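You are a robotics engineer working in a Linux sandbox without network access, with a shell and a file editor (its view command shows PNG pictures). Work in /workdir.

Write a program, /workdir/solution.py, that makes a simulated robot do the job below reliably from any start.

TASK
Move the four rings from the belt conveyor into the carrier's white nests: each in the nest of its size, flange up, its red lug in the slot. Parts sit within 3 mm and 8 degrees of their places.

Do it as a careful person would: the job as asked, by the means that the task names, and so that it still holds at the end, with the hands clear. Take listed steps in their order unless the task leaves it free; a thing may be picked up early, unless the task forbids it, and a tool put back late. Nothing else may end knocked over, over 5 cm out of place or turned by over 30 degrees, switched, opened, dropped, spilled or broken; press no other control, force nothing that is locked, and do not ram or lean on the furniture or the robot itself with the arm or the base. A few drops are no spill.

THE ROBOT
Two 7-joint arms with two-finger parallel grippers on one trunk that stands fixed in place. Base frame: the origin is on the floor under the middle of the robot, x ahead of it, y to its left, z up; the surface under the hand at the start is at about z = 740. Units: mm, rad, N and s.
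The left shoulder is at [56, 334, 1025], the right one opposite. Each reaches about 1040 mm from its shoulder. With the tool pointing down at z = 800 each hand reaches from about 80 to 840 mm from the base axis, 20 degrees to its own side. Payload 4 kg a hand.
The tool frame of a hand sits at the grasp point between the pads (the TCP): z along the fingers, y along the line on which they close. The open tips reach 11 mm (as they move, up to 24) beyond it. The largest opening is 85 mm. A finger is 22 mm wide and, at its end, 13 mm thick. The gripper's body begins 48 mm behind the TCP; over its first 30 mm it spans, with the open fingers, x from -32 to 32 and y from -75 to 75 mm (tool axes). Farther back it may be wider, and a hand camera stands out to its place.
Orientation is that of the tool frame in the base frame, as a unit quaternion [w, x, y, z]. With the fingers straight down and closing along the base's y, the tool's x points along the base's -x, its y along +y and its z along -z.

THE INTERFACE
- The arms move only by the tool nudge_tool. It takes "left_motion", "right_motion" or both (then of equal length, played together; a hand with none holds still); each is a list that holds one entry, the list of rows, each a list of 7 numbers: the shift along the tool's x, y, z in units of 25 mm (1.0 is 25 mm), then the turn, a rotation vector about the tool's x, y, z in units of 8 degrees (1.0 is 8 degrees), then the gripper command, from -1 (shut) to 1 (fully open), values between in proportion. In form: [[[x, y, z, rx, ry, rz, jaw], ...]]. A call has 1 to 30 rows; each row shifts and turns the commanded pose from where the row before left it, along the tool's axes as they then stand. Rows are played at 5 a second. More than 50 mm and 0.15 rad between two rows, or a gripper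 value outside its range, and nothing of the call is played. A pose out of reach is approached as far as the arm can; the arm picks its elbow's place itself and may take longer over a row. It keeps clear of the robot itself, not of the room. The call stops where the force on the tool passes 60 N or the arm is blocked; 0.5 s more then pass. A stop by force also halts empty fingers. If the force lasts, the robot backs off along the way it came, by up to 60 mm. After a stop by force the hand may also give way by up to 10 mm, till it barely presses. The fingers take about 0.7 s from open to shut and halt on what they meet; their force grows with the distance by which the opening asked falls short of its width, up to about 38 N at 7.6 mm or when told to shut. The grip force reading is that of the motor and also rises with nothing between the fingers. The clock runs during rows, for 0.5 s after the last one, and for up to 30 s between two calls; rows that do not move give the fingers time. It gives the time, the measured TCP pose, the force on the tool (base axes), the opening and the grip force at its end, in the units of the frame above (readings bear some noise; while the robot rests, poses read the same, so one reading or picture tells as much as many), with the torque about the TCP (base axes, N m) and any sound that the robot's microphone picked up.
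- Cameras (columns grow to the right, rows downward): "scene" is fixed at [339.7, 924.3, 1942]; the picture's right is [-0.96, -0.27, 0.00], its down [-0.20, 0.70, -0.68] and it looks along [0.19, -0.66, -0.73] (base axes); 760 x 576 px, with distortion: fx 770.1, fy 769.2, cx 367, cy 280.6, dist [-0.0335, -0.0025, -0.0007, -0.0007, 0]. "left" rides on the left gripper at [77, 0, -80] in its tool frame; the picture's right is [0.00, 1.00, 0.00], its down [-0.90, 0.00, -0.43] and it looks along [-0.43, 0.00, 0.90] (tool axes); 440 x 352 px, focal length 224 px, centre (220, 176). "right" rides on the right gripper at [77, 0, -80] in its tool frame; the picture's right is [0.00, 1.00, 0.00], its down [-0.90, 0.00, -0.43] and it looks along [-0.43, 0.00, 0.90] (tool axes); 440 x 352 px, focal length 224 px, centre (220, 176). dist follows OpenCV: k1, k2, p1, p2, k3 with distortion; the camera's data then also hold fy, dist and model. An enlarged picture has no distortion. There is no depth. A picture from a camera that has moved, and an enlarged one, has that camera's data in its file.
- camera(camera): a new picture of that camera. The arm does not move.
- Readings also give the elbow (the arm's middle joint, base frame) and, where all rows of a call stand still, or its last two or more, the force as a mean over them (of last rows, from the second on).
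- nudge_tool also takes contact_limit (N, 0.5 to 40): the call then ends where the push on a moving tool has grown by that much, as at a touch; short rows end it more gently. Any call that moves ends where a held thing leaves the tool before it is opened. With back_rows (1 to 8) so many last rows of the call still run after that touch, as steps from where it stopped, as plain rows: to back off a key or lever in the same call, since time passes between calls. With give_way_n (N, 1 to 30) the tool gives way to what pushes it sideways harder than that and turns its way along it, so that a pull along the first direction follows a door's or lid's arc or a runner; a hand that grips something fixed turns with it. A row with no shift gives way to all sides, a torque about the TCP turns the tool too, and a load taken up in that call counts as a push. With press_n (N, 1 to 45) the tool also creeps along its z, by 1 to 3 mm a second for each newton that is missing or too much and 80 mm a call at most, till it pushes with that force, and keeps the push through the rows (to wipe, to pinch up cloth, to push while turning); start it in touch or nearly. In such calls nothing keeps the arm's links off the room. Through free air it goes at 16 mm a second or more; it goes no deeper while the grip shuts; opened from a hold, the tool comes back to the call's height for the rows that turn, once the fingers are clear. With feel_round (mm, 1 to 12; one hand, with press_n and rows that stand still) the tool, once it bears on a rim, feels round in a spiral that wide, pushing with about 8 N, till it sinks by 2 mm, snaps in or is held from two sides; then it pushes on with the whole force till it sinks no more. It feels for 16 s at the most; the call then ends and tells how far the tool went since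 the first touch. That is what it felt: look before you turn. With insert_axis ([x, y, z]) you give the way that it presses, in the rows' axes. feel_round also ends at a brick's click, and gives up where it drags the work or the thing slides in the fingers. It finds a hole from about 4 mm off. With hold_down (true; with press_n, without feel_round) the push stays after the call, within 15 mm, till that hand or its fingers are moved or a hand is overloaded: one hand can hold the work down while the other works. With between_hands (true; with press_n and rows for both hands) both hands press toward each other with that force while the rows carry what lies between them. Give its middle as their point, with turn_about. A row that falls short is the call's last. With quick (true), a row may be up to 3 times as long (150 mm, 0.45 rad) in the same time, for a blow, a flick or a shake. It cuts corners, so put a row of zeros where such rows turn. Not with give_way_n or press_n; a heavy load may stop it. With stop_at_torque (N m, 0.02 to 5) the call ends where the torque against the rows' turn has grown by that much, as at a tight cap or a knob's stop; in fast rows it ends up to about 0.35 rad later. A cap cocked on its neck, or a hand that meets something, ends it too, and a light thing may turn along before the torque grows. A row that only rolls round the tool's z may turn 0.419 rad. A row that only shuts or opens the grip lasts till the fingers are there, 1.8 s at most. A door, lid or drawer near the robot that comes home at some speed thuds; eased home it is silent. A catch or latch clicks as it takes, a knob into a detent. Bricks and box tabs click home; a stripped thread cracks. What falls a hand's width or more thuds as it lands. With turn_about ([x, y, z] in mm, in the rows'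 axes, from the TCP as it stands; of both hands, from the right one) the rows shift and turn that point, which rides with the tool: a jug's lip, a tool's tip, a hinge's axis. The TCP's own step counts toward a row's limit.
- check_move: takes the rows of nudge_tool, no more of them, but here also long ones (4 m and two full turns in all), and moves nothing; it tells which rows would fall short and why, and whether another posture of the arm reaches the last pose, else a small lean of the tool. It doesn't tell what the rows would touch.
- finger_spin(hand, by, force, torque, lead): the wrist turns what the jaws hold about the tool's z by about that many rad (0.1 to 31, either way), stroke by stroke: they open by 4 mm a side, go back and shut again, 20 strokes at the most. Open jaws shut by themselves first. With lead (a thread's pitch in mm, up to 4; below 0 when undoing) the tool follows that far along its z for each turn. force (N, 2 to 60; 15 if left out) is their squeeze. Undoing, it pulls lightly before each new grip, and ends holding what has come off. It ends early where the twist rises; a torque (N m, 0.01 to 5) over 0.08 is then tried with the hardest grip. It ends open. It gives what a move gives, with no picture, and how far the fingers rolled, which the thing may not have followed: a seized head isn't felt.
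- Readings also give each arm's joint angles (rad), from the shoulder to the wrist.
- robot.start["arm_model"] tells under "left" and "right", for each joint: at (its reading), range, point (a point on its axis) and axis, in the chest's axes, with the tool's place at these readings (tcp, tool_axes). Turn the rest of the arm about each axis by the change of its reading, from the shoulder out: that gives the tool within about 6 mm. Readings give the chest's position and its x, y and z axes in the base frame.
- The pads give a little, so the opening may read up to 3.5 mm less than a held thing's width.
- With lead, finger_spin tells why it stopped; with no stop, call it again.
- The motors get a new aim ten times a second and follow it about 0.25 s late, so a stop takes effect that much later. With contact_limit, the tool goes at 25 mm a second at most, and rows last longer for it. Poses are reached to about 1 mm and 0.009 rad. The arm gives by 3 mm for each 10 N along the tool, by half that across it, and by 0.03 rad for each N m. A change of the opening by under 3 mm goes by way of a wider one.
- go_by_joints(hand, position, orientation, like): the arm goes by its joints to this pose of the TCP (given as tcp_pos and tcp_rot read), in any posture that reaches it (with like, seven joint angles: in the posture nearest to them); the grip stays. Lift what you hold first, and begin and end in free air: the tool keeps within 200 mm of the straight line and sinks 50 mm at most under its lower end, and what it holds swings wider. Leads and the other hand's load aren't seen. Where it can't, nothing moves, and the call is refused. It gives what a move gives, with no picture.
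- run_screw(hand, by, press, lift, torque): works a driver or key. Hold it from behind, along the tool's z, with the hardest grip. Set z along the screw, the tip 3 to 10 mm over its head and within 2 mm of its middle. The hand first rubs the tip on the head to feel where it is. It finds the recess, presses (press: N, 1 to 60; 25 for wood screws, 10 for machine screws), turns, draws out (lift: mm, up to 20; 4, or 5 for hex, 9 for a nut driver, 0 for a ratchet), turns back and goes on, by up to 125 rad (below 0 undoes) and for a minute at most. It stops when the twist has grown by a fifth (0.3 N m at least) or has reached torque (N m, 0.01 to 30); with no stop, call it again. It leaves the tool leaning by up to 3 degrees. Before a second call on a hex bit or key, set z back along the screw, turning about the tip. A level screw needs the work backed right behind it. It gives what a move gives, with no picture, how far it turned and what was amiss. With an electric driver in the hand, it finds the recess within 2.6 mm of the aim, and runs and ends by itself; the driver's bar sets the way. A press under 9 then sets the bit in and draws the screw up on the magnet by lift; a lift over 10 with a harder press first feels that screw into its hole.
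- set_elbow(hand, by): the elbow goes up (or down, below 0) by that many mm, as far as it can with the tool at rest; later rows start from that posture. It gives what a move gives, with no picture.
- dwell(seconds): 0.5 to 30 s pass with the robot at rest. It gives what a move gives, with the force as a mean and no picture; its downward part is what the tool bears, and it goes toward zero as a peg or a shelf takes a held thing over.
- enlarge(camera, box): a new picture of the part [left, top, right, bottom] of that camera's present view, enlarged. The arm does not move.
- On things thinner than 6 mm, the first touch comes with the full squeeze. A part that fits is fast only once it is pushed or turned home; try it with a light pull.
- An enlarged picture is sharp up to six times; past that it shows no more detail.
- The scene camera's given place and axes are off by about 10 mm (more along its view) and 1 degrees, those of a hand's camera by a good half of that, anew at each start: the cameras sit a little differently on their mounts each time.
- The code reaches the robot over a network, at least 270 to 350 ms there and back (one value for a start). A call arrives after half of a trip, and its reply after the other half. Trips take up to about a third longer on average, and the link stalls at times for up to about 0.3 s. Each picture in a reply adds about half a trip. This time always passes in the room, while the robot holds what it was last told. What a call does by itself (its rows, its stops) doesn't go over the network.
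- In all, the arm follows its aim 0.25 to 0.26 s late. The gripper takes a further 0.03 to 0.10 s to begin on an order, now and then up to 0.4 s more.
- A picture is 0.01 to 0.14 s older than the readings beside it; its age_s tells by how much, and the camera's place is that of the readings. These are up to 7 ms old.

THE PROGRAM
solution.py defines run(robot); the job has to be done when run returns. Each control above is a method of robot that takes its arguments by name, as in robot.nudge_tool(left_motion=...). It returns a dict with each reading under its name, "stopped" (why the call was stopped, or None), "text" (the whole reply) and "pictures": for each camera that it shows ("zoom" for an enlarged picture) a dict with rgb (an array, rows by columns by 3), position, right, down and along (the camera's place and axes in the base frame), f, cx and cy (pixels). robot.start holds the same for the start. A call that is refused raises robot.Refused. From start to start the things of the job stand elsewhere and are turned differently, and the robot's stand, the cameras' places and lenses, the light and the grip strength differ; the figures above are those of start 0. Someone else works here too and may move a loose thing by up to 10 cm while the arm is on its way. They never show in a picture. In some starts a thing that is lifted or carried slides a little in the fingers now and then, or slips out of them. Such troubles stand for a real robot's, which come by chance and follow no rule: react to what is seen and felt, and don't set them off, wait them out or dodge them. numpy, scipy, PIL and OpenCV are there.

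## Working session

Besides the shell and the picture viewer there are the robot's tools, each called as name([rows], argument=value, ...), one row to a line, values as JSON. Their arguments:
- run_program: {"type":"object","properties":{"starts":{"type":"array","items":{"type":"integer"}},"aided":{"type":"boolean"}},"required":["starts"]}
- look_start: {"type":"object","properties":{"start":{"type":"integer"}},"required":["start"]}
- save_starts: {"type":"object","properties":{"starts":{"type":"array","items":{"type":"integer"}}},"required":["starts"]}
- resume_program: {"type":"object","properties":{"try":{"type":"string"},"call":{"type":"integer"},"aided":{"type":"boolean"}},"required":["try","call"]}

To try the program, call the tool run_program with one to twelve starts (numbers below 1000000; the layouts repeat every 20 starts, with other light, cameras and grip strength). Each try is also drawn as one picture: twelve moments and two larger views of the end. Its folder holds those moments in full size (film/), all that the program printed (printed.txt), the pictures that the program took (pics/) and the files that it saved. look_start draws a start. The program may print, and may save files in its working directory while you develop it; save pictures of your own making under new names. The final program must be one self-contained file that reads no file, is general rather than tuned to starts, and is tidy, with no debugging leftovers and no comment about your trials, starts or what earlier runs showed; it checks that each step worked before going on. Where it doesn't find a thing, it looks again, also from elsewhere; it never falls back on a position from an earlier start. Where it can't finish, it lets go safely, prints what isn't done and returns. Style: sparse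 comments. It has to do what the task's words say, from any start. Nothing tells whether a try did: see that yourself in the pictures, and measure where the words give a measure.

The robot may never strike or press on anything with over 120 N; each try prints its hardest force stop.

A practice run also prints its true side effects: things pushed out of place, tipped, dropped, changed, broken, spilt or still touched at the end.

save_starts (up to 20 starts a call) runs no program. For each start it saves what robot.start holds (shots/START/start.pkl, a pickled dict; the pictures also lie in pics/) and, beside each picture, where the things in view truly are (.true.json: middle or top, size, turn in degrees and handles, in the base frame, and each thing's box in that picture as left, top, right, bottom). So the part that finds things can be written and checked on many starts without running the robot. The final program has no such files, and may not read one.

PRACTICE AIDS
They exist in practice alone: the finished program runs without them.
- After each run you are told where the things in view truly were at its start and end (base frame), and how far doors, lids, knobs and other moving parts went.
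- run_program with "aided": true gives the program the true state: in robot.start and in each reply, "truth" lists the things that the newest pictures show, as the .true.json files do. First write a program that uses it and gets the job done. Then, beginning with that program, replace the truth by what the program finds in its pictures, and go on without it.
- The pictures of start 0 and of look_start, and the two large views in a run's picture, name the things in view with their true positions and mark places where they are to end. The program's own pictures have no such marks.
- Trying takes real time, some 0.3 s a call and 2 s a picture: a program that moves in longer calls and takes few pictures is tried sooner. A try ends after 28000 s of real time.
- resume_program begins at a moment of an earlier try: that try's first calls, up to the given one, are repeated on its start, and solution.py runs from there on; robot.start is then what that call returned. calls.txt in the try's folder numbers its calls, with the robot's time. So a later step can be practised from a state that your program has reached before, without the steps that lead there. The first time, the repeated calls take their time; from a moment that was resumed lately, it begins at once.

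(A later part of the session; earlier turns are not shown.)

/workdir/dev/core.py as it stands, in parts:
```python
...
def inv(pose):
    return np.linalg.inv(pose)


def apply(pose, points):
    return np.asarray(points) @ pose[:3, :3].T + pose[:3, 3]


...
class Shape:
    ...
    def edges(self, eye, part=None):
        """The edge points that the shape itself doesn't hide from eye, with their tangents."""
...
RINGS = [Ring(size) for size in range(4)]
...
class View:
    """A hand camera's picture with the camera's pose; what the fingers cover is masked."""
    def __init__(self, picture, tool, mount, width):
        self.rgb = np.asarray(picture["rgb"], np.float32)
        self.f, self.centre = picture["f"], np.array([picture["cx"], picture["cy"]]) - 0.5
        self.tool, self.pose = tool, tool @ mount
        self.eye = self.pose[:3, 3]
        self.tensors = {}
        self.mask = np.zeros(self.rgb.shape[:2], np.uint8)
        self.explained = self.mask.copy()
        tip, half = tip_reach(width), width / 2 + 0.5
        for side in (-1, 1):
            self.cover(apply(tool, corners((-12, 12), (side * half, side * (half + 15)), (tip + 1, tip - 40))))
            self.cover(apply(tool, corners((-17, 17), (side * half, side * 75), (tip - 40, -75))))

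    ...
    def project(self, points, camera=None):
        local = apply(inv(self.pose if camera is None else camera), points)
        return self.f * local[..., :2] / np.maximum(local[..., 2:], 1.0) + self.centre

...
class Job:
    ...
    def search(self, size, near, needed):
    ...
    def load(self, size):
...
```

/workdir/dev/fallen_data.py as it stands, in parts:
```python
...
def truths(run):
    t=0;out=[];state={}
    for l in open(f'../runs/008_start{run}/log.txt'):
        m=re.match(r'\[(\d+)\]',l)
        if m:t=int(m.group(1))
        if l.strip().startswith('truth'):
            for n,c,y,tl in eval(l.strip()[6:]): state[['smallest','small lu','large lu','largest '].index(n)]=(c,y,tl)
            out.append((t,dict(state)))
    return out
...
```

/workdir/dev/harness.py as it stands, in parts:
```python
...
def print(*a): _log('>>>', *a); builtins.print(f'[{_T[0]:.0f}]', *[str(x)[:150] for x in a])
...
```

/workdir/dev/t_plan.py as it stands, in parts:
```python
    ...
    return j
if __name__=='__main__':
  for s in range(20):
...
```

View /workdir/runs/010_start0/film.png

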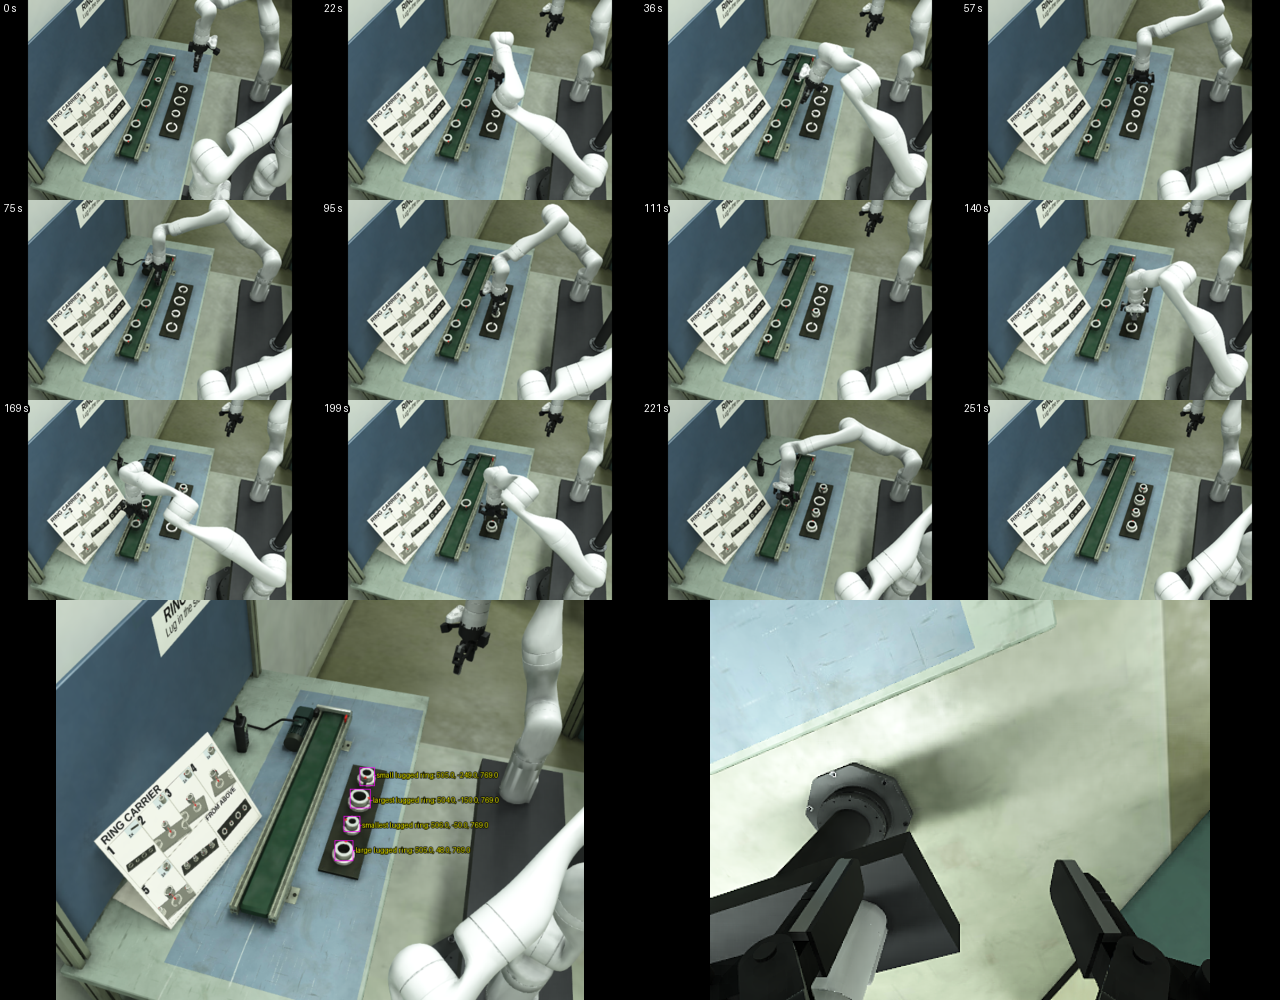

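run_program(starts=[1,5,6,8,9,11,13], aided=true)

```text
start 1: the program ran to its end; ended at 424 s after 213 calls; force stops 0; side effects: none; picture: runs/011_start1/film.png
truly, at the start (base frame, mm): smallest lugged ring middle [558.0, 91.0, 817.0], turned -27.0 degrees; small lugged ring middle [556.0, 428.0, 817.0], turned 41.0 degrees; large lugged ring middle [559.0, -39.0, 817.0], turned -70.0 degrees; largest lugged ring middle [570.0, 191.0, 817.0], turned -91.0 degrees; nest carrier middle [405.0, 100.0, 751.0], turned -90.0 degrees; two-way radio middle [830.0, -100.0, 832.0], turned -80.0 degrees; leaflet middle [764.0, 230.0, 873.0], turned -95.0 degrees
truly, at the end (base frame, mm): smallest lugged ring middle [407.0, 150.0, 769.0], turned 1.0 degrees; small lugged ring middle [405.0, -49.0, 769.0], turned 90.0 degrees; large lugged ring middle [405.0, 249.0, 769.0], turned -90.0 degrees; largest lugged ring middle [403.0, 50.0, 769.0], turned -180.0 degrees
[241] small ring: it is no longer where it was
[269] large ring: it is no longer where it was
[328] large ring: it is no longer where it was
[367] large ring: it is no longer where it was

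start 5: the program ran to its end; ended at 927 s after 408 calls; force stops 0; side effects: none; picture: runs/011_start5/film.png
truly, at the start (base frame, mm): smallest lugged ring middle [596.0, -224.0, 817.0], turned -125.0 degrees; small lugged ring middle [600.0, 125.0, 817.0], turned -87.0 degrees; large lugged ring middle [637.0, -122.0, 817.0], turned 86.0 degrees; largest lugged ring middle [609.0, -27.0, 817.0], turned 129.0 degrees; nest carrier middle [455.0, -50.0, 751.0], turned -90.0 degrees; two-way radio middle [880.0, -250.0, 832.0], turned -80.0 degrees
truly, at the end (base frame, mm): smallest lugged ring middle [435.0, 51.0, 770.0], turned 25.0 degrees; small lugged ring middle [455.0, -198.0, 769.0], turned 89.0 degrees; large lugged ring middle [455.0, 98.0, 769.0], turned -90.0 degrees; largest lugged ring middle [453.0, -100.0, 769.0], turned 179.0 degrees
[354] smallest ring: it is no longer where it was
[370] smallest ring: it is no longer where it was
[386] smallest ring: it is no longer where it was
[576] smallest ring: it keeps moving
[652] smallest ring: it keeps moving
[710] smallest ring: it slipped out of the fingers
[721] smallest ring: no grip reaches it
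[721] smallest ring: no grip reaches it
[721] smallest ring: no grip reaches it
[721] smallest ring: no grip reaches it
[721] smallest ring: no grip reaches it
[721] smallest ring: no grip reaches it
[753] small ring: it is no longer where it was
[866] smallest ring: no grip reaches it
[866] smallest ring: no grip reaches it
[866] smallest ring: no grip reaches it
[866] smallest ring: no grip reaches it
[866] smallest ring: no grip reaches it
[866] smallest ring: no grip reaches it
[866] smallest ring: no grip reaches it
[866] smallest ring: no grip reaches it
[866] smallest ring: no grip reaches it
[866] smallest ring: no grip reaches it
[866] smallest ring: no grip reaches it
[866] smallest ring: no grip reaches it
[866] smallest ring: no grip reaches it
[866] smallest ring: no grip reaches it
[882] small ring: it is no longer where it was
[903] small ring: the left hand doesn't get there

start 6: the program ran to its end; ended at 1550 s after 790 calls; force stops 0; side effects: rl large on the floor; picture: runs/011_start6/film.png
truly, at the start (base frame, mm): smallest lugged ring middle [598.0, -184.0, 817.0], turned 78.0 degrees; small lugged ring middle [610.0, 260.0, 817.0], turned 23.0 degrees; large lugged ring middle [614.0, -295.0, 817.0], turned 135.0 degrees; largest lugged ring middle [625.0, 33.0, 817.0], turned -57.0 degrees; nest carrier middle [455.0, 50.0, 751.0], turned -90.0 degrees; leaflet middle [904.0, 240.0, 873.0], turned -90.0 degrees
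truly, at the end (base frame, mm): smallest lugged ring middle [535.0, 70.0, 757.0], turned 66.0 degrees; small lugged ring middle [454.0, -99.0, 769.0], turned 89.0 degrees; large lugged ring middle [92.0, -269.0, 23.0], turned -168.0 degrees; largest lugged ring middle [453.0, 0.0, 769.0], turned 180.0 degrees
st ring: no grip reaches it
[570] smallest ring: no grip reaches it
[570] smallest ring: no grip reaches it
[570] smallest ring: no grip reaches it
[570] smallest ring: no grip reaches it
[570] smallest ring: no grip reaches it
[570] smallest ring: no grip reaches it
[570] smallest ring: no grip reaches it
[570] smallest ring: no grip reaches it
[570] smallest ring: no grip reaches it
[570] smallest ring: no grip reaches it
[570] smallest ring: no grip reaches it
[570] smallest ring: no grip reaches it
[570] smallest ring: no grip reaches it
[590] small ring: it is no longer where it was
[634] large ring: it is no longer where it was
[644] large ring: the right hand doesn't get there
[670] large ring: it is no longer where it was
[692] large ring: it is no longer where it was
[724] large ring: it is no longer where it was
[750] large ring: it is no longer where it was
[774] large ring: it is no longer where it was
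[791] large ring: it is no longer where it was
[820] large ring: it is no longer where it was
[848] large ring: it is no longer where it was
[872] large ring: it is no longer where it was
[899] large ring: it is no longer where it was
[929] large ring: it is no longer where it was
[960] large ring: it is no longer where it was
[973] smallest ring: no grip reaches it
[973] smallest ring: no grip reaches it
[973] smallest ring: no grip reaches it
[973] smallest ring: no grip reaches it
[973] smallest ring: no grip reaches it
[973] smallest ring: no grip reaches it
[973] smallest ring: no grip reaches it
[973] smallest ring: no grip reaches it
[973] smallest ring: no grip reaches it
[973] smallest ring: no grip reaches it
[973] smallest ring: no grip reaches it
[973] smallest ring: no grip reaches it
[973] smallest ring: no grip reaches it
[973] smallest ring: no grip reaches it
[1045] large ring: it is no longer where it was
[1178] large ring: it is no longer where it was
[1216] large ring: it is no longer where it was
[1254] large ring: it is no longer where it was
[1286] large ring: it is no longer where it was
[1314] large ring: it is no longer where it was
[1433] large ring: it isn't to be seen
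[1464] large ring: it isn't between the fingers
[1481] large ring: it is no longer where it was
[1510] large ring: the right hand doesn't get there
[1515] large ring: the right hand doesn't get there
[1518] large ring: the right hand doesn't get there
[1522] large ring: the right hand doesn't get there
[1525] large ring: the right hand doesn't get there

start 8: the program ran to its end; ended at 838 s after 434 calls; force stops 0; side effects: none; picture: runs/011_start8/film.png
truly, at the start (base frame, mm): smallest lugged ring middle [702.0, -268.0, 817.0], turned -178.0 degrees; small lugged ring middle [709.0, 43.0, 817.0], turned -25.0 degrees; large lugged ring middle [724.0, -46.0, 817.0], turned -25.0 degrees; largest lugged ring middle [725.0, 283.0, 817.0], turned -73.0 degrees; nest carrier middle [555.0, 50.0, 751.0], turned -90.0 degrees
truly, at the end (base frame, mm): smallest lugged ring middle [556.0, 101.0, 769.0], turned 0.0 degrees; small lugged ring middle [555.0, -98.0, 769.0], turned 90.0 degrees; large lugged ring middle [555.0, 198.0, 769.0], turned -90.0 degrees; largest lugged ring middle [554.0, 0.0, 769.0], turned 180.0 degrees
[80] smallest ring: the fingers met something on their way down
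[190] large ring: it slipped out of the fingers
[221] large ring: it slipped out of the fingers
[250] large ring: it slipped out of the fingers
[363] large ring: it isn't to be seen
[378] large ring: it is no longer where it was
[420] large ring: it isn't where it was put down
[431] large ring: the left hand doesn't get there
[445] largest ring: the left hand doesn't get there
[449] largest ring: the left hand doesn't get there
[505] large ring: it is no longer where it was
[529] large ring: there is no place to take it to with this grip
[551] large ring: there is no place to take it to with this grip
[551] large ring: there is no place to take it to with this grip
[598] large ring: it isn't where it was put down
[755] small ring: it is no longer where it was

start 9: the program ran to its end; ended at 441 s after 223 calls; force stops 0; side effects: none; picture: runs/011_start9/film.png
truly, at the start (base frame, mm): smallest lugged ring middle [591.0, -174.0, 817.0], turned -51.0 degrees; small lugged ring middle [555.0, 294.0, 817.0], turned -161.0 degrees; large lugged ring middle [571.0, -57.0, 817.0], turned -82.0 degrees; largest lugged ring middle [574.0, 138.0, 817.0], turned -50.0 degrees; nest carrier middle [405.0, 0.0, 751.0], turned -90.0 degrees; two-way radio middle [830.0, -200.0, 832.0], turned -80.0 degrees; leaflet middle [852.0, 173.0, 873.0], turned -90.0 degrees
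truly, at the end (base frame, mm): smallest lugged ring middle [407.0, 50.0, 769.0], turned -1.0 degrees; large lugged ring middle [405.0, 148.0, 769.0], turned -91.0 degrees; largest lugged ring middle [404.0, -50.0, 769.0], turned 180.0 degrees
[156] small ring: it isn't where it was put down
[311] small ring: it is no longer where it was
[398] small ring: it is no longer where it was
[409] small ring: the left hand doesn't get there

start 11: the program ran to its end; ended at 848 s after 421 calls; force stops 0; side effects: none; picture: runs/011_start11/film.png
truly, at the start (base frame, mm): smallest lugged ring middle [721.0, -413.0, 817.0], turned 7.0 degrees; small lugged ring middle [729.0, 76.0, 817.0], turned -150.0 degrees; large lugged ring middle [722.0, -279.0, 817.0], turned -73.0 degrees; largest lugged ring middle [719.0, -55.0, 817.0], turned -69.0 degrees; nest carrier middle [555.0, -100.0, 751.0], turned -90.0 degrees
truly, at the end (base frame, mm): smallest lugged ring middle [556.0, -49.0, 769.0], turned 0.0 degrees; small lugged ring middle [555.0, -248.0, 769.0], turned 90.0 degrees; large lugged ring middle [555.0, 48.0, 769.0], turned -91.0 degrees; largest lugged ring middle [554.0, -149.0, 769.0], turned -180.0 degrees
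[189] large ring: it isn't where it was put down
[256] large ring: it is no longer where it was
[274] large ring: the right hand doesn't get there
[300] large ring: it is no longer where it was
[318] large ring: the right hand doesn't get there
[510] smallest ring: the fingers met something on their way down
[519] smallest ring: the fingers met something on their way down
[583] large ring: it is no longer where it was
[649] large ring: it isn't where it was put down
[669] large ring: it isn't between the fingers

start 13: the program ran to its end; ended at 269 s after 135 calls; force stops 0; side effects: none; picture: runs/011_start13/film.png
truly, at the start (base frame, mm): smallest lugged ring middle [559.0, -158.0, 817.0], turned -175.0 degrees; small lugged ring middle [564.0, 188.0, 817.0], turned 133.0 degrees; large lugged ring middle [552.0, -83.0, 817.0], turned 138.0 degrees; largest lugged ring middle [569.0, 82.0, 817.0], turned 110.0 degrees; nest carrier middle [405.0, 0.0, 751.0], turned -90.0 degrees; leaflet middle [819.0, 138.0, 873.0], turned -95.0 degrees
truly, at the end (base frame, mm): smallest lugged ring middle [406.0, 50.0, 769.0], turned 0.0 degrees; small lugged ring middle [404.0, -148.0, 769.0], turned 90.0 degrees; large lugged ring middle [405.0, 149.0, 769.0], turned -90.0 degrees; largest lugged ring middle [403.0, -50.0, 769.0], turned 180.0 degrees
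[72] smallest ring: it is no longer where it was
```

```bash
cd /workdir/dev; cat > lg.py <<'EOF'
import sys,re,ast
# compact log viewer: lg.py run t0 t1 [m]
run=sys.argv[1]; t0=float(sys.argv[2]) if len(sys.argv)>2 else 0; t1=float(sys.argv[3]) if len(sys.argv)>3 else 1e9
moves=len(sys.argv)>4
t=0; last={}
for l in open(f'/workdir/runs/{run}/log.txt'):
    l=l.rstrip()
    m=re.match(r'\[(\d+)\]',l)
    if m: t=float(m.group(1))
    m=re.match(r'\s+#(\d+) zoom (.*)',l)
    if m:
        cur={x[0]:x[1:] for x in ast.literal_eval(m.group(2))}
        ch={k:v for k,v in cur.items() if last.get(k)!=v}; last.update(cur)
        if ch and t0<=t<=t1: print(f'   #{m.group(1)} T',' '.join(f"{k.strip()}{[int(a) for a in v[0]]}y{v[1]:.0f}t{v[2]}" for k,v in ch.items()))
        continue
    if not t0<=t<=t1: continue
    if re.match(r'\s+#\d+ [lr] ',l):
        if not moves and '{' not in l: continue
    if re.search(r'\] (level|sight|spot_nests|deliver|pick|insert|load|recover|search) (R\d+ )?->',l) or 'SETBACK' in l: continue
    l=re.sub(r' \(\d+\.\ds\)$','',l); l=re.sub(r'\s+',' ',l)
    if 'pick...' in l or 'deliver...' in l: l=l[:20]
    print(l[:210])
EOF
python3 lg.py 011_start1 200 430
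```

```text
[203] deliver... ['3
   #110 T largest[570, 190, 827]y-91t0
[203] locate R42 -> q0.84(569.0,191.4,843.9 yaw -90.8 tilt 0.5)c[568.9 191.5 826.9]
[203] way -> ((), (405.2,49.7,785.7 yaw -165.1 tilt 179.6), [17 items])
[209] insert... ['3']
   #113 T largest[403, 50, 788]y-180t1
[209] locate R43 -> q0.99(405.0,50.2,804.4 yaw -179.9 tilt 0.2)c[404.9 50.1 787.4]
   #115 T largest[403, 50, 769]y-180t0
[213] locate R44 -> q0.89(405.7,49.8,784.1 yaw 179.4 tilt 1.6)c[406. 50.2 767.1]
[218] locate R45 -> q0.87(404.5,50.0,785.6 yaw 179.8 tilt 1.5)c[404.6 50.4 768.6]
[218] inspect -> True
[225] locate R46 -> q0.97(405.6,150.2,782.5 yaw 0.2 tilt 3.1)c[406.4 150.7 765.5]
[225] inspect -> True
[225] locate R47 -> None
[225] inspect -> False
[225] locate R48 -> q0.29(401.3,235.7,796.3 yaw -29.3 tilt 42.9)c[404.3 246.9 783.8]
[225] inspect -> False
[225] locate R49 -> q0.87(403.7,48.8,786.0 yaw -179.6 tilt 1.4)c[403.8 49.2 769. ]
[225] inspect -> True
[225] check -> [1, 2]
[225] load... ['0']
[225] load... ['1']
[225] search... ['1', '[567.47 107.61 800. ]', '0.70']
[234] locate R50 -> None
[234] inspect -> False
[234] locate R51 -> q0.74(625.6,18.7,799.5 yaw 119.6 tilt 115.5)c[641. 18.6 806.8]
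[234] inspect -> True
[234] hunt R52 -> None
[234] plan -> left cost 19.8 w38.0 o62 hold(7.2,-12.5,-33.5 yaw 120.0 tilt 84.0) tool(649.7,18.5,826.9 yaw -0.4 tilt 160.5)
[241] locate R53 -> None
[241] inspect -> False
>>> small ring: it is no longer where it was
[241] recover... ['1']
[241] search... ['1', '[649.68 18.27 871.16]', '0.70']
[245] locate R54 -> None
[245] inspect -> False
[245] locate R55 -> q0.81(405.3,-49.7,786.8 yaw 91.2 tilt 1.7)c[405.8 -49.8 769.8]
[245] inspect -> True
[245] hunt R56 -> None
[245] load... ['2']
[245] search... ['2', '[567.47 107.61 800. ]', '0.70']
[252] locate R57 -> q0.54(466.7,252.5,786.9 yaw -96.7 tilt 104.5)c[450.2 252.5 791.1]
[252] inspect -> False
[252] locate R58 -> q0.72(618.2,68.2,815.0 yaw -62.4 tilt 115.1)c[633.5 68.1 822.2]
[252] inspect -> True
[252] hunt R59 -> None
[252] plan -> right cost 12.6 w44.0 o68 hold(-2.4,4.1,-31.5 yaw -60.0 tilt 96.0) tool(644.7,68.3,832.6 yaw 179.4 tilt 148.8)
[269] locate R60 -> q0.68(633.0,67.1,843.9 yaw 16.2 tilt 52.4)c[619.6 67.1 833.6]
[269] inspect -> False
>>> large ring: it is no longer where it was
[269] recover... ['2']
[269] search... ['2', '[645.84 69. 887.33]', '0.70']
[282] locate R61 -> None
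[282] inspect -> False
[282] hunt R62 -> None
[287] hunt R63 -> None
[297] spot_rings R64 -> {}
[297] locate R65 -> q0.56(496.7,-90.3,829.1 yaw -13.3 tilt 82.2)c[ 496.6 -107.1 826.8]
[297] inspect -> False
[297] locate R66 -> None
[297] inspect -> False
[297] locate R67 -> q0.66(687.5,-182.9,871.8 yaw 21.4 tilt 80.9)c[ 670.7 -183. 869.1]
[297] inspect -> False
[297] locate R68 -> None
[297] inspect -> False
[297] hunt R69 -> None
[314] locate R70 -> None
[314] inspect -> False
[314] locate R71 -> q0.72(476.0,45.7,816.2 yaw 157.5 tilt 79.3)c[492.7 45.7 813. ]
[314] inspect -> True
[314] hunt R72 -> None
[314] plan -> left cost 4.7 w50.0 o66 hold(-3.8,-1.0,4.8 yaw 15.0 tilt 150.0) tool(472.0,45.2,820.9 yaw 175.2 tilt 130.4)
[328] locate R73 -> q0.63(481.1,58.8,814.8 yaw 137.3 tilt 155.4)c[488.2 58.6 830.3]
[328] inspect -> False
>>> large ring: it is no longer where it was
[328] recover... ['2']
[328] search... ['2', '[472.34 44.86 875.86]', '0.70']
[338] locate R74 -> q0.88(405.0,251.3,784.5 yaw -90.4 tilt 1.0)c[404.9 251.6 767.5]
[338] inspect -> True
[338] hunt R75 -> None
[338] load... ['3']
[343] locate R76 -> q0.96(405.8,150.5,782.7 yaw 0.2 tilt 3.3)c[406.7 150.9 765.8]
[343] inspect -> True
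[343] locate R77 -> q0.90(404.1,-51.2,784.6 yaw 89.5 tilt 1.0)c[404.3 -51.4 767.6]
[343] inspect -> True
[343] locate R78 -> q0.41(404.3,248.4,783.7 yaw -147.4 tilt 155.0)c[402.9 241.4 799.1]
[343] inspect -> False
[343] locate R79 -> q0.85(404.4,49.0,783.5 yaw -179.0 tilt 3.4)c[405.2 48.4 766.5]
[343] inspect -> True
[343] check -> [2]
[343] load... ['0']
[343] load... ['1']
[343] load... ['2']
[343] search... ['2', '[567.47 107.61 800. ]', '0.70']
[352] locate R80 -> None
[352] inspect -> False
[352] locate R81 -> q0.78(446.2,-37.1,788.3 yaw -49.2 tilt 129.7)c[446.2 -50.2 799.2]
[352] inspect -> True
[352] hunt R82 -> None
[352] plan -> right cost 4.1 w44.0 o60 hold(-2.5,-2.5,-35.2 yaw -135.0 tilt 48.0) tool(446.5,-61.9,813.5 yaw 87.3 tilt 176.1)
[367] locate R83 -> q0.62(437.8,-38.1,803.7 yaw -49.8 tilt 121.3)c[437.8 -52.6 812.6]
[367] inspect -> False
>>> large ring: it is no longer where it was
[367] recover... ['2']
[367] search... ['2', '[446.76 -62.44 869.15]', '0.70']
[373] locate R84 -> None
[373] inspect -> False
[373] locate R85 -> q0.41(225.3,26.8,766.4 yaw 121.6 tilt 55.0)c[239.2 26.8 756.7]
[373] inspect -> False
[373] locate R86 -> None
[373] inspect -> False
[373] locate R87 -> q0.64(414.2,-76.2,809.7 yaw -54.9 tilt 100.8)c[430.9 -76.2 812.9]
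[373] inspect -> False
[373] hunt R88 -> None
[382] locate R89 -> q0.64(417.5,-91.2,774.4 yaw -51.6 tilt 105.6)c[433.9 -91.2 779. ]
[382] inspect -> False
[382] locate R90 -> q0.65(387.6,-92.4,786.8 yaw -144.1 tilt 97.0)c[370.7 -92.3 788.9]
[382] inspect -> False
[382] locate R91 -> None
[382] inspect -> False
[382] locate R92 -> None
[382] inspect -> False
[382] hunt R93 -> None
[392] locate R94 -> q0.66(468.4,-89.8,767.3 yaw -97.0 tilt 102.2)c[451.8 -89.7 770.9]
[392] inspect -> False
[392] locate R95 -> q0.57(583.1,-237.1,812.7 yaw -22.3 tilt 120.7)c[ 583.1 -251.7 821.4]
[392] inspect -> False
[392] locate R96 -> q0.46(386.7,-114.5,764.7 yaw 166.3 tilt 99.5)c[386.9 -97.8 767.5]
[392] inspect -> False
[392] locate R97 -> q0.64(478.6,-68.3,835.3 yaw 150.5 tilt 87.0)c[495.5 -68.3 834.4]
[392] inspect -> False
[392] hunt R98 -> None
[409] locate R99 -> q0.94(405.5,251.1,783.1 yaw -89.4 tilt 2.6)c[405.9 251.8 766.2]
[409] inspect -> True
[409] hunt R100 -> None
[409] load... ['3']
[413] locate R101 -> q0.95(406.0,149.9,781.8 yaw 0.2 tilt 3.2)c[406.9 150.2 764.8]
[413] inspect -> True
[413] locate R102 -> q0.26(401.0,-34.8,798.0 yaw 30.0 tilt 43.8)c[403.6 -46.2 785.7]
[413] inspect -> False
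[413] locate R103 -> q0.88(404.9,250.2,784.6 yaw -89.3 tilt 0.7)c[405. 250.3 767.6]
[413] inspect -> True
[413] locate R104 -> q0.87(404.3,48.8,785.1 yaw -179.6 tilt 1.1)c[404.3 49.2 768.1]
[413] inspect -> True
[413] check -> [1]
```

```bash
cd /workdir/dev; cat > rv.py <<'EOF'
import sys,pickle,numpy as np,cv2
from core import *
def mkview(d):
    v=View.__new__(View); v.rgb=d['rgb'].astype(np.float32); v.f=d['f']; v.centre=d['centre']; v.tool=d['tool']; v.pose=d['pose']; v.eye=v.pose[:3,3]; v.tensors={}; v.mask=d['mask'].copy(); v.explained=d['explained'].copy(); return v
_c={}
def rec(run):
    if run not in _c: _c[run]=pickle.load(open(f'/workdir/runs/{run}/rec.pkl','rb'))
    return _c[run]
def draw(v,items,label='',size=(440,352)):
    im=np.ascontiguousarray(v.rgb.astype(np.uint8)[...,::-1])
    cs,_=cv2.findContours(v.mask,cv2.RETR_LIST,cv2.CHAIN_APPROX_NONE); cv2.drawContours(im,cs,-1,(255,0,255),1)
    for shape,pose,col in items:
        for p in v.project(apply(pose,shape.edges(apply(inv(pose),v.eye))[0])):
            cv2.circle(im,(int(round(p[0]*4)),int(round(p[1]*4))),4,col,-1,cv2.LINE_AA,2)
    im=cv2.resize(im,size,interpolation=cv2.INTER_AREA)
    cv2.putText(im,label,(4,16),0,0.5,(0,255,255),1,cv2.LINE_AA)
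    return im
def sheet(ims,path,cols=3):
    while len(ims)%cols: ims.append(ims[0]*0)
    cv2.imwrite(path,np.vstack([np.hstack(ims[i:i+cols]) for i in range(0,len(ims),cols)]))
if __name__=='__main__':
    ims=[]
    for a in sys.argv[1:]:
        if '_' in a: run=a; continue
        name,t,args,r,truth=rec(run)[int(a)]
        v=mkview(args[1] if name=='hunt' else args[0]); items=[]; lab=f'{run[4:]} R{a} {name}'
        if name=='locate':
            lab+=f' s{args[1]}'
            if r is not None: items=[(RINGS[args[1]],r[1],(0,255,0))]; lab+=f' q{r[2]:.2f}'
        ims.append(draw(v,items,lab))
    sheet(ims,'/tmp/rv.png')
EOF
python3 rv.py 011_start1 47 48 51 58 71 81 60 78 102
```

```text
(no output)
```

View /tmp/rv.png

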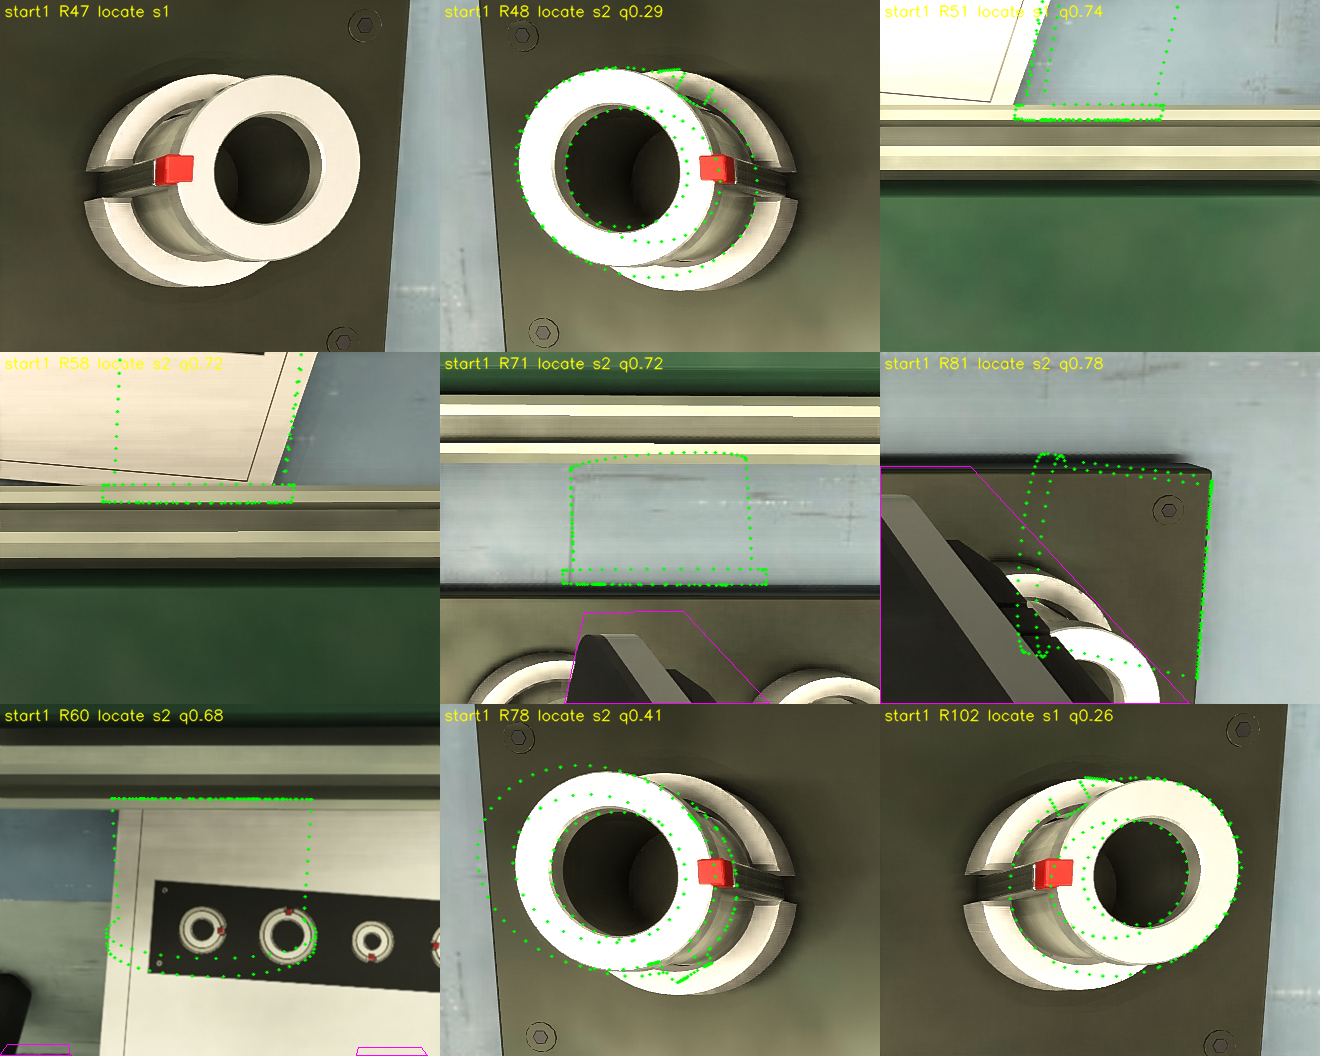

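```bash
cd /workdir/dev; python3 lg.py 011_start5 55 730 | grep -v 'inspect ->\|hunt R\|recover\.\.\.\|locate R[0-9]* -> None' | head -150
```

```text
[58] locate R14 -> q0.98(596.1,-221.2,832.5 yaw -124.3 tilt 0.6)c[ 596.2 -221.1 815.5]
[58] plan -> right cost 0.0 w38.0 o54 hold(0.0,0.0,3.5 yaw 0.0 tilt 180.0) tool(595.7,-221.9,837.5 yaw -124.4 tilt 180.0)
[58] way -> ((), (454.5,-0.4,789.5 yaw -0.0 tilt 180.0), [27 items])
[58] pick... ['0', '
[64] locate R15 -> q1.00(596.8,-221.7,832.9 yaw -124.5 tilt 0.7)c[ 596.9 -221.5 815.9]
[69] deliver... ['0'
   #36 T smallest[594, -223, 828]y-125t0
[69] locate R16 -> q1.01(596.1,-221.3,842.4 yaw -124.3 tilt 0.7)c[ 596.2 -221.1 825.4]
[69] way -> ((), (455.2,-0.6,789.8 yaw -0.1 tilt 179.3), [27 items])
[77] insert... ['0']
   #39 T smallest[458, 0, 789]y-1t0
[77] locate R17 -> q1.02(454.7,-0.3,803.9 yaw -0.1 tilt 0.1)c[454.7 -0.2 786.9]
   #41 T smallest[457, 0, 785]y0t0
[80] locate R18 -> q0.96(453.0,-0.1,799.4 yaw 0.4 tilt 0.3)c[453.1 -0.1 782.4]
   #43 T smallest[458, 1, 787]y0t0
[82] locate R19 -> q0.97(454.3,0.8,800.8 yaw 0.5 tilt 0.3)c[454.3 0.7 783.8]
   #45 T smallest[457, -1, 787]y0t0
[85] locate R20 -> q0.99(454.1,-0.2,800.7 yaw 0.3 tilt 0.4)c[454. -0.1 783.7]
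   #48 T smallest[457, 0, 769]y0t0
[90] locate R21 -> q0.98(453.4,0.7,782.9 yaw 0.2 tilt 0.8)c[453.2 0.7 765.9]
[95] locate R22 -> q0.97(453.8,-0.0,785.0 yaw 0.3 tilt 0.5)c[453.6 -0. 768. ]
[95] load... ['1']
[95] plan -> left cost 0.8 w44.0 o60 hold(0.0,0.0,2.7 yaw -15.0 tilt 180.0) tool(599.6,125.8,836.7 yaw -102.5 tilt 180.0)
[107] locate R23 -> q0.97(599.0,126.4,834.6 yaw -87.8 tilt 0.4)c[598.9 126.5 817.6]
[107] plan -> left cost 0.8 w44.0 o60 hold(0.0,0.0,2.7 yaw -15.0 tilt 180.0) tool(599.0,126.7,836.7 yaw -102.9 tilt 180.0)
[107] way -> ((), (455.7,-199.0,788.7 yaw 75.1 tilt 180.0), [34 items])
[107] pick... ['1', 
[114] locate R24 -> q0.92(599.7,126.2,835.1 yaw -87.2 tilt 0.8)c[599.7 126.4 818.1]
[120] deliver... ['1
   #63 T small lu[601, 125, 828]y-87t0
[120] locate R25 -> q0.96(599.4,126.2,845.2 yaw -86.9 tilt 0.5)c[599.4 126.3 828.2]
[120] way -> ((), (455.4,-198.9,786.4 yaw 74.1 tilt 179.1), [34 items])
[130] insert... ['1']
   #67 T small lu[455, -195, 786]y90t1
[130] locate R26 -> q0.98(455.2,-198.1,804.3 yaw 90.0 tilt 0.2)c[ 455.3 -198.1 787.3]
   #69 T small lu[455, -199, 785]y90t0
[133] locate R27 -> q0.94(455.6,-200.8,802.8 yaw 90.1 tilt 0.1)c[ 455.6 -200.9 785.8]
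   #71 T small lu[456, -198, 784]y90t0
[135] locate R28 -> q0.94(455.5,-199.8,802.1 yaw 89.8 tilt 0.0)c[ 455.6 -199.8 785.1]
   #73 T small lu[455, -198, 769]y89t0
[139] locate R29 -> q0.86(455.1,-200.4,785.4 yaw 90.3 tilt 1.1)c[ 455.1 -200.7 768.4]
[144] locate R30 -> q0.88(455.4,-200.0,785.1 yaw 89.8 tilt 1.5)c[ 455.1 -200.3 768.1]
[144] load... ['2']
[144] plan -> right cost 0.0 w50.0 o66 hold(0.0,0.0,1.8 yaw 0.0 tilt 180.0) tool(635.6,-124.9,835.8 yaw 85.7 tilt 180.0)
[157] locate R31 -> q0.97(636.0,-123.8,830.9 yaw 86.6 tilt 0.2)c[ 636. -123.8 813.9]
[157] plan -> right cost 0.0 w50.0 o66 hold(0.0,0.0,1.8 yaw 0.0 tilt 180.0) tool(636.0,-123.8,832.7 yaw 86.6 tilt 179.8)
[157] way -> ((), (453.4,98.6,787.8 yaw -90.1 tilt 180.0), [30 items])
[157] pick... ['2', 
[163] locate R32 -> q0.93(635.9,-125.7,832.3 yaw 86.6 tilt 0.7)c[ 635.9 -125.9 815.3]
[169] deliver... ['2
   #88 T large lu[638, -122, 826]y86t0
[169] locate R33 -> q0.94(637.3,-125.4,841.7 yaw 86.4 tilt 0.5)c[ 637.3 -125.5 824.7]
[169] way -> ((), (453.1,99.7,787.5 yaw -89.9 tilt 179.5), [30 items])
[178] insert... ['2']
   #91 T smallest[447, 49, 774]y-20t162 large lu[452, 80, 791]y-69t55
[178] locate R34 -> q0.41(456.7,89.0,823.2 yaw -84.6 tilt 13.5)c[454.1 86. 806.6]
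   #93 T smallest[446, 49, 774]y-21t162 large lu[450, 81, 790]y-68t58
[181] locate R35 -> q0.07(454.7,85.0,821.6 yaw -84.5 tilt 11.7)c[452.3 82.5 804.9]
   #96 T large lu[452, 83, 788]y-67t61
[187] locate R36 -> q0.06(455.1,96.0,788.9 yaw -88.6 tilt 12.2)c[454.2 92.5 772.2]
   #100 T large lu[453, 98, 780]y-112t87
[194] locate R37 -> q0.71(464.6,112.2,776.2 yaw -136.6 tilt 87.7)c[452.4 100.4 775.5]
[194] plan -> left cost 8.8 w50.0 o66 hold(11.7,0.0,3.2 yaw 0.0 tilt 114.0) tool(466.5,114.1,788.0 yaw -136.1 tilt 158.2)
[208] locate R38 -> q0.89(464.1,109.1,780.2 yaw -137.1 tilt 87.3)c[451.6 97.7 779.4]
[208] plan -> left cost 8.8 w50.0 o66 hold(11.7,0.0,3.2 yaw 0.0 tilt 114.0) tool(466.1,110.8,792.1 yaw -137.5 tilt 158.7)
[208] way -> ((0, 0.21), (461.5,221.5,783.4 yaw 100.0 tilt 126.0), [43 items])
[208] pick... ['2', 
[216] locate R39 -> q0.83(466.0,109.1,780.0 yaw -137.2 tilt 87.7)c[453.5 97.6 779.3]
[221] deliver... ['2
   #112 T large lu[452, 98, 790]y-91t87
[221] locate R40 -> q0.83(464.5,109.0,792.7 yaw -133.3 tilt 85.9)c[452.2 97.3 791.4]
[221] way -> ((0, 0.21), (462.1,218.8,784.8 yaw 100.0 tilt 127.6), [42 items])
   #116 T large lu[464, 212, 780]y103t14
[233] locate R41 -> q0.99(463.7,211.0,795.8 yaw 101.7 tilt 12.3)c[463.1 214.5 779.2]
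[233] way -> ((0, 0.21), (462.3,218.3,784.9 yaw 100.0 tilt 127.5), [(462.5,218.3,793.0 yaw 99.9 tilt 127.7), (462.3,218.3,793.0 yaw 100.0 tilt 127.5), (462.3,218.3,792.9 yaw 100.0 tilt 127.5)])
 #119 l 5r [462.7, 219.0, 785.0] F [-0.3, 0.3, -0.1] w 50.1 q [ 0.2 1.1 0.9 2.1 -1.5 1.7 -0.1] 5 {'stopped': "stopped in row 5 (left hand): the force on the tool changed by as much as was asked; the commanded p
   #122 T large lu[464, 211, 757]y105t0
[242] locate R42 -> q0.80(465.3,210.2,773.6 yaw 104.3 tilt 0.4)c[465.4 210.1 756.6]
[242] plan -> left cost 0.0 w50.0 o66 hold(0.0,0.0,1.8 yaw 0.0 tilt 180.0) tool(465.3,211.1,775.8 yaw 104.2 tilt 180.0)
[248] locate R43 -> q0.97(464.3,208.1,774.9 yaw 104.0 tilt 0.3)c[464.3 208. 757.9]
[248] plan -> left cost 0.0 w50.0 o66 hold(0.0,0.0,1.8 yaw 0.0 tilt 180.0) tool(464.4,207.6,775.8 yaw 104.1 tilt 180.0)
[248] way -> ((), (453.4,98.6,787.8 yaw -90.1 tilt 180.0), [27 items])
[248] pick... ['2', 
[254] locate R44 -> q0.95(465.3,208.9,775.1 yaw 104.1 tilt 0.5)c[465.3 208.7 758.1]
[259] deliver... ['2
   #133 T large lu[464, 210, 767]y104t0
[259] locate R45 -> q0.96(465.3,208.5,785.4 yaw 104.0 tilt 0.5)c[465.3 208.4 768.4]
[259] way -> ((), (453.5,98.2,785.9 yaw -89.9 tilt 179.5), [27 items])
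[268] insert... ['2']
   #136 T large lu[454, 97, 788]y-89t0
[268] locate R46 -> q1.03(453.0,98.3,805.0 yaw -89.7 tilt 0.1)c[453. 98.3 788. ]
   #138 T large lu[455, 98, 784]y-90t0
[270] locate R47 -> q0.99(454.4,99.5,801.7 yaw -90.2 tilt 0.1)c[454.4 99.4 784.7]
   #140 T large lu[455, 98, 769]y-89t0
[274] locate R48 -> q0.83(454.3,99.1,786.3 yaw -89.7 tilt 0.3)c[454.3 99.2 769.3]
   #143 T large lu[455, 98, 769]y-90t0
[279] locate R49 -> q0.86(454.8,99.7,786.0 yaw -90.3 tilt 0.9)c[454.8 99.9 769. ]
[279] load... ['3']
[279] plan -> right cost 0.8 w56.0 o72 hold(0.0,0.0,0.7 yaw -15.0 tilt 180.0) tool(609.2,-29.1,834.7 yaw 114.0 tilt 180.0)
[290] locate R50 -> q0.89(608.6,-29.7,831.8 yaw 129.9 tilt 0.4)c[608.6 -29.8 814.8]
[290] plan -> right cost 0.8 w56.0 o72 hold(0.0,0.0,0.7 yaw -15.0 tilt 180.0) tool(608.6,-29.7,832.5 yaw 114.9 tilt 179.6)
[290] way -> ((), (455.1,-100.1,786.7 yaw 165.7 tilt 180.0), [18 items])
[290] pick... ['3', 
[298] locate R51 -> q0.87(609.8,-30.8,831.1 yaw 129.6 tilt 0.6)c[609.8 -31. 814.1]
[302] deliver... ['3
   #154 T largest[608, -27, 828]y129t0
[302] locate R52 -> q0.98(609.4,-30.5,842.1 yaw 129.3 tilt 0.6)c[609.5 -30.7 825.1]
[302] way -> ((), (454.4,-99.6,786.6 yaw 166.4 tilt 179.6), [17 items])
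[308] insert... ['3']
   #157 T largest[454, -98, 790]y-180t1
[308] locate R53 -> q0.96(455.8,-99.5,805.6 yaw -179.2 tilt 0.1)c[455.7 -99.5 788.6]
   #159 T largest[452, -100, 784]y180t0
[312] locate R54 -> q0.98(455.4,-100.7,799.9 yaw -179.5 tilt 0.2)c[ 455.4 -100.7 782.9]
   #161 T largest[453, -101, 785]y180t0
[315] locate R55 -> q0.96(456.4,-101.0,801.0 yaw -179.6 tilt 0.3)c[ 456.4 -100.9 784. ]
   #163 T largest[453, -100, 786]y180t1
[317] locate R56 -> q0.96(455.7,-100.8,801.1 yaw -179.4 tilt 0.2)c[ 455.7 -100.9 784.1]
   #165 T largest[453, -100, 770]y179t0
[321] locate R57 -> q0.88(455.8,-100.5,783.5 yaw 179.9 tilt 1.1)c[ 456. -100.7 766.5]
   #168 T largest[453, -100, 769]y179t0
[326] locate R58 -> q0.87(455.9,-101.6,784.1 yaw 179.9 tilt 0.5)c[ 456. -101.7 767.1]
[334] locate R59 -> q0.39(448.1,31.5,789.1 yaw 105.8 tilt 69.4)c[448.1 15.6 783.1]
[334] locate R60 -> q0.35(453.5,-186.2,794.5 yaw 88.3 tilt 37.5)c[ 455.4 -196.4 781. ]
[334] locate R61 -> q0.44(451.3,86.3,772.5 yaw -27.1 tilt 177.3)c[451.1 85.5 789.5]
[334] locate R62 -> q0.87(454.4,-100.8,783.5 yaw 179.3 tilt 0.8)c[ 454.2 -100.7 766.5]
[334] check -> [0, 1, 2]
[334] load... ['0']
[334] search... ['0', '[618.18 -42.92 800. ]', '0.70']
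[345] locate R64 -> q0.71(704.2,-69.7,824.5 yaw -119.1 tilt 96.6)c[698.6 -85.7 826.4]
[345] plan -> right cost 2.8 w32.0 o48 hold(-5.9,1.6,-32.6 yaw 165.0 tilt 84.0) tool(693.2,-99.5,834.2 yaw 71.3 tilt 174.9)
[354] locate R66 -> q0.28(714.8,-112.3,819.5 yaw -151.5 tilt 93.9)c[ 698.3 -108.1 820.7]
>>> smallest ring: it is no longer where it was
[354] search... ['0', '[694.99 -99.15 889.23]', '0.70']
[360] locate R68 -> q0.67(699.6,-84.4,858.3 yaw -45.0 tilt 114.3)c[715. -86.4 865.3]
[360] locate R69 -> q0.70(582.7,-162.0,815.9 yaw -123.8 tilt 118.8)c[ 567.8 -162.1 824.1]
[360] plan -> right cost 7.3 w32.0 o52 hold(-6.8,-6.8,-35.1 yaw -135.0 tilt 72.0) tool(556.4,-160.2,841.1 yaw 4.5 tilt 165.2)
>>> smallest ring: it is no longer where it was
[370] search... ['0', '[ 556.82 -160.73 890.14]', '0.70']
[375] locate R72 -> q0.82(441.8,56.3,751.4 yaw -20.6 tilt 162.0)c[440.9 51.1 767.6]
[375] plan -> right cost 4.1 w32.0 o52 hold(-3.7,-3.7,-35.1 yaw -135.0 tilt 60.0) tool(437.7,50.2,786.1 yaw 108.9 tilt 134.1)
[386] locate R74 -> q0.69(434.7,45.5,766.2 yaw -81.8 tilt 154.7)c[442. 45.6 781.5]
>>> smallest ring: it is no longer where it was
[386] search... ['0', '[437.31 50.7 825.66]', '0.70']
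[399] locate R75 -> q0.68(446.5,51.8,759.7 yaw -23.1 tilt 166.4)c[444.9 48.1 776.2]
[399] locate R76 -> q0.39(466.7,112.4,757.8 yaw -86.4 tilt 146.9)c[460.9 105.1 772.1]
[399] locate R77 -> q0.53(308.9,11.2,755.2 yaw -63.6 tilt 105.5)c[308.9 -5.2 759.7]
[399] locate R78 -> q0.55(487.1,119.2,759.0 yaw 38.8 tilt 113.3)c[487.2 134.8 765.7]
[410] locate R80 -> q0.76(446.6,53.2,756.7 yaw -21.2 tilt 162.7)c[445.5 48.3 772.9]
[410] plan -> right cost 3.5 w32.0 o48 hold(-3.1,-1.8,-36.9 yaw -150.0 tilt 36.0) tool(441.9,45.2,792.6 yaw 124.5 tilt 151.8)
[423] locate R82 -> q0.75(446.8,52.4,756.2 yaw -17.9 tilt 163.1)c[445.7 47.6 772.5]
```

```bash
cd /workdir/runs/011_start5; grep -n '#8[6-9] \|#9[0-9] ' log.txt | cut -c1-260; sed -n 88,92p calls.txt | cut -c1-3000; cd ../../dev; python3 rv.py 011_start5 33 34 35 36 37 72
```

```text
149:   #86 r 2r [637.7, -127.0, 833.5] F [0.4, -0.4, 2.6] w 49.6 q [ 0.2  0.9 -0.3  1.1  0.3  1.1  1. ]  
150:   #87 r 3r [637.7, -126.3, 841.8] F [-0.1, -0.2, -0.2] w 49.6 q [ 0.2  0.9 -0.3  1.1  0.3  1.2  1. ]  
153:   #88 zoom [('smallest', [457.0, 0.0, 769.0], 0.0, 0), ('small lu', [455.0, -198.0, 769.0], 89.0, 0), ('large lu', [638.0, -122.0, 826.0], 86.0, 0), ('largest ', [609.0, -27.0, 817.0], 129.0, 0)]
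156:   #90 r 30r [455.3, 99.6, 805.5] F [-0.1, 0.7, -0.5] w 48.9 q [ 1.1  0.9  0.5  1.3 -0.4  1.  -2.1]  
158:   #91 zoom [('smallest', [447.0, 49.0, 774.0], -20.0, 162), ('small lu', [455.0, -198.0, 769.0], 89.0, 0), ('large lu', [452.0, 80.0, 791.0], -69.0, 55), ('largest ', [609.0, -27.0, 817.0], 129.0, 0)]
161:   #92 r 1r [452.8, 100.5, 801.7] F [0.8, 0.7, 1.6] w 48.2 q [ 1.1  0.9  0.5  1.3 -0.4  1.  -2.1] 8 
162:   #93 zoom [('smallest', [446.0, 49.0, 774.0], -21.0, 162), ('small lu', [455.0, -198.0, 769.0], 89.0, 0), ('large lu', [450.0, 81.0, 790.0], -68.0, 58), ('largest ', [609.0, -27.0, 817.0], 129.0, 0)]
165:   #94 r 7r [454.1, 106.0, 797.1] F [4.8, 8.4, 12.0] w 48.2 q [ 1.1  0.9  0.5  1.3 -0.4  1.  -2.1] 14 
166:   #95 r 6r [455.4, 101.4, 784.9] F [2.6, 7.6, 14.9] w 48.1 q [ 1.1  0.9  0.5  1.3 -0.4  1.  -2.1] 14 
167:   #96 zoom [('smallest', [446.0, 49.0, 774.0], -21.0, 162), ('small lu', [455.0, -198.0, 769.0], 89.0, 0), ('large lu', [452.0, 83.0, 788.0], -67.0, 61), ('largest ', [609.0, -27.0, 817.0], 129.0, 0)]
170:   #97 r 2r [455.4, 101.4, 784.7] F [0.3, -0.2, 0.1] w 61.9 q [ 1.1  0.9  0.5  1.3 -0.4  1.  -2.1]  
171:   #98 r 5r [449.3, 95.2, 823.2] F [0.5, -0.9, 0.3] w 61.9 q [ 1.1  0.9  0.5  1.3 -0.4  1.1 -2.1]  
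172:   #99 r 2r [458.2, 99.9, 836.1] F [0.4, 0.0, 0.2] w 61.9 q [ 1.1  0.9  0.5  1.2 -0.4  1.1 -2.1]  
88 169.6 s enlarge
89 171.2 s check_move
90 178.2 s nudge_tool
91 178.5 s enlarge
92 180.7 s nudge_tool
```

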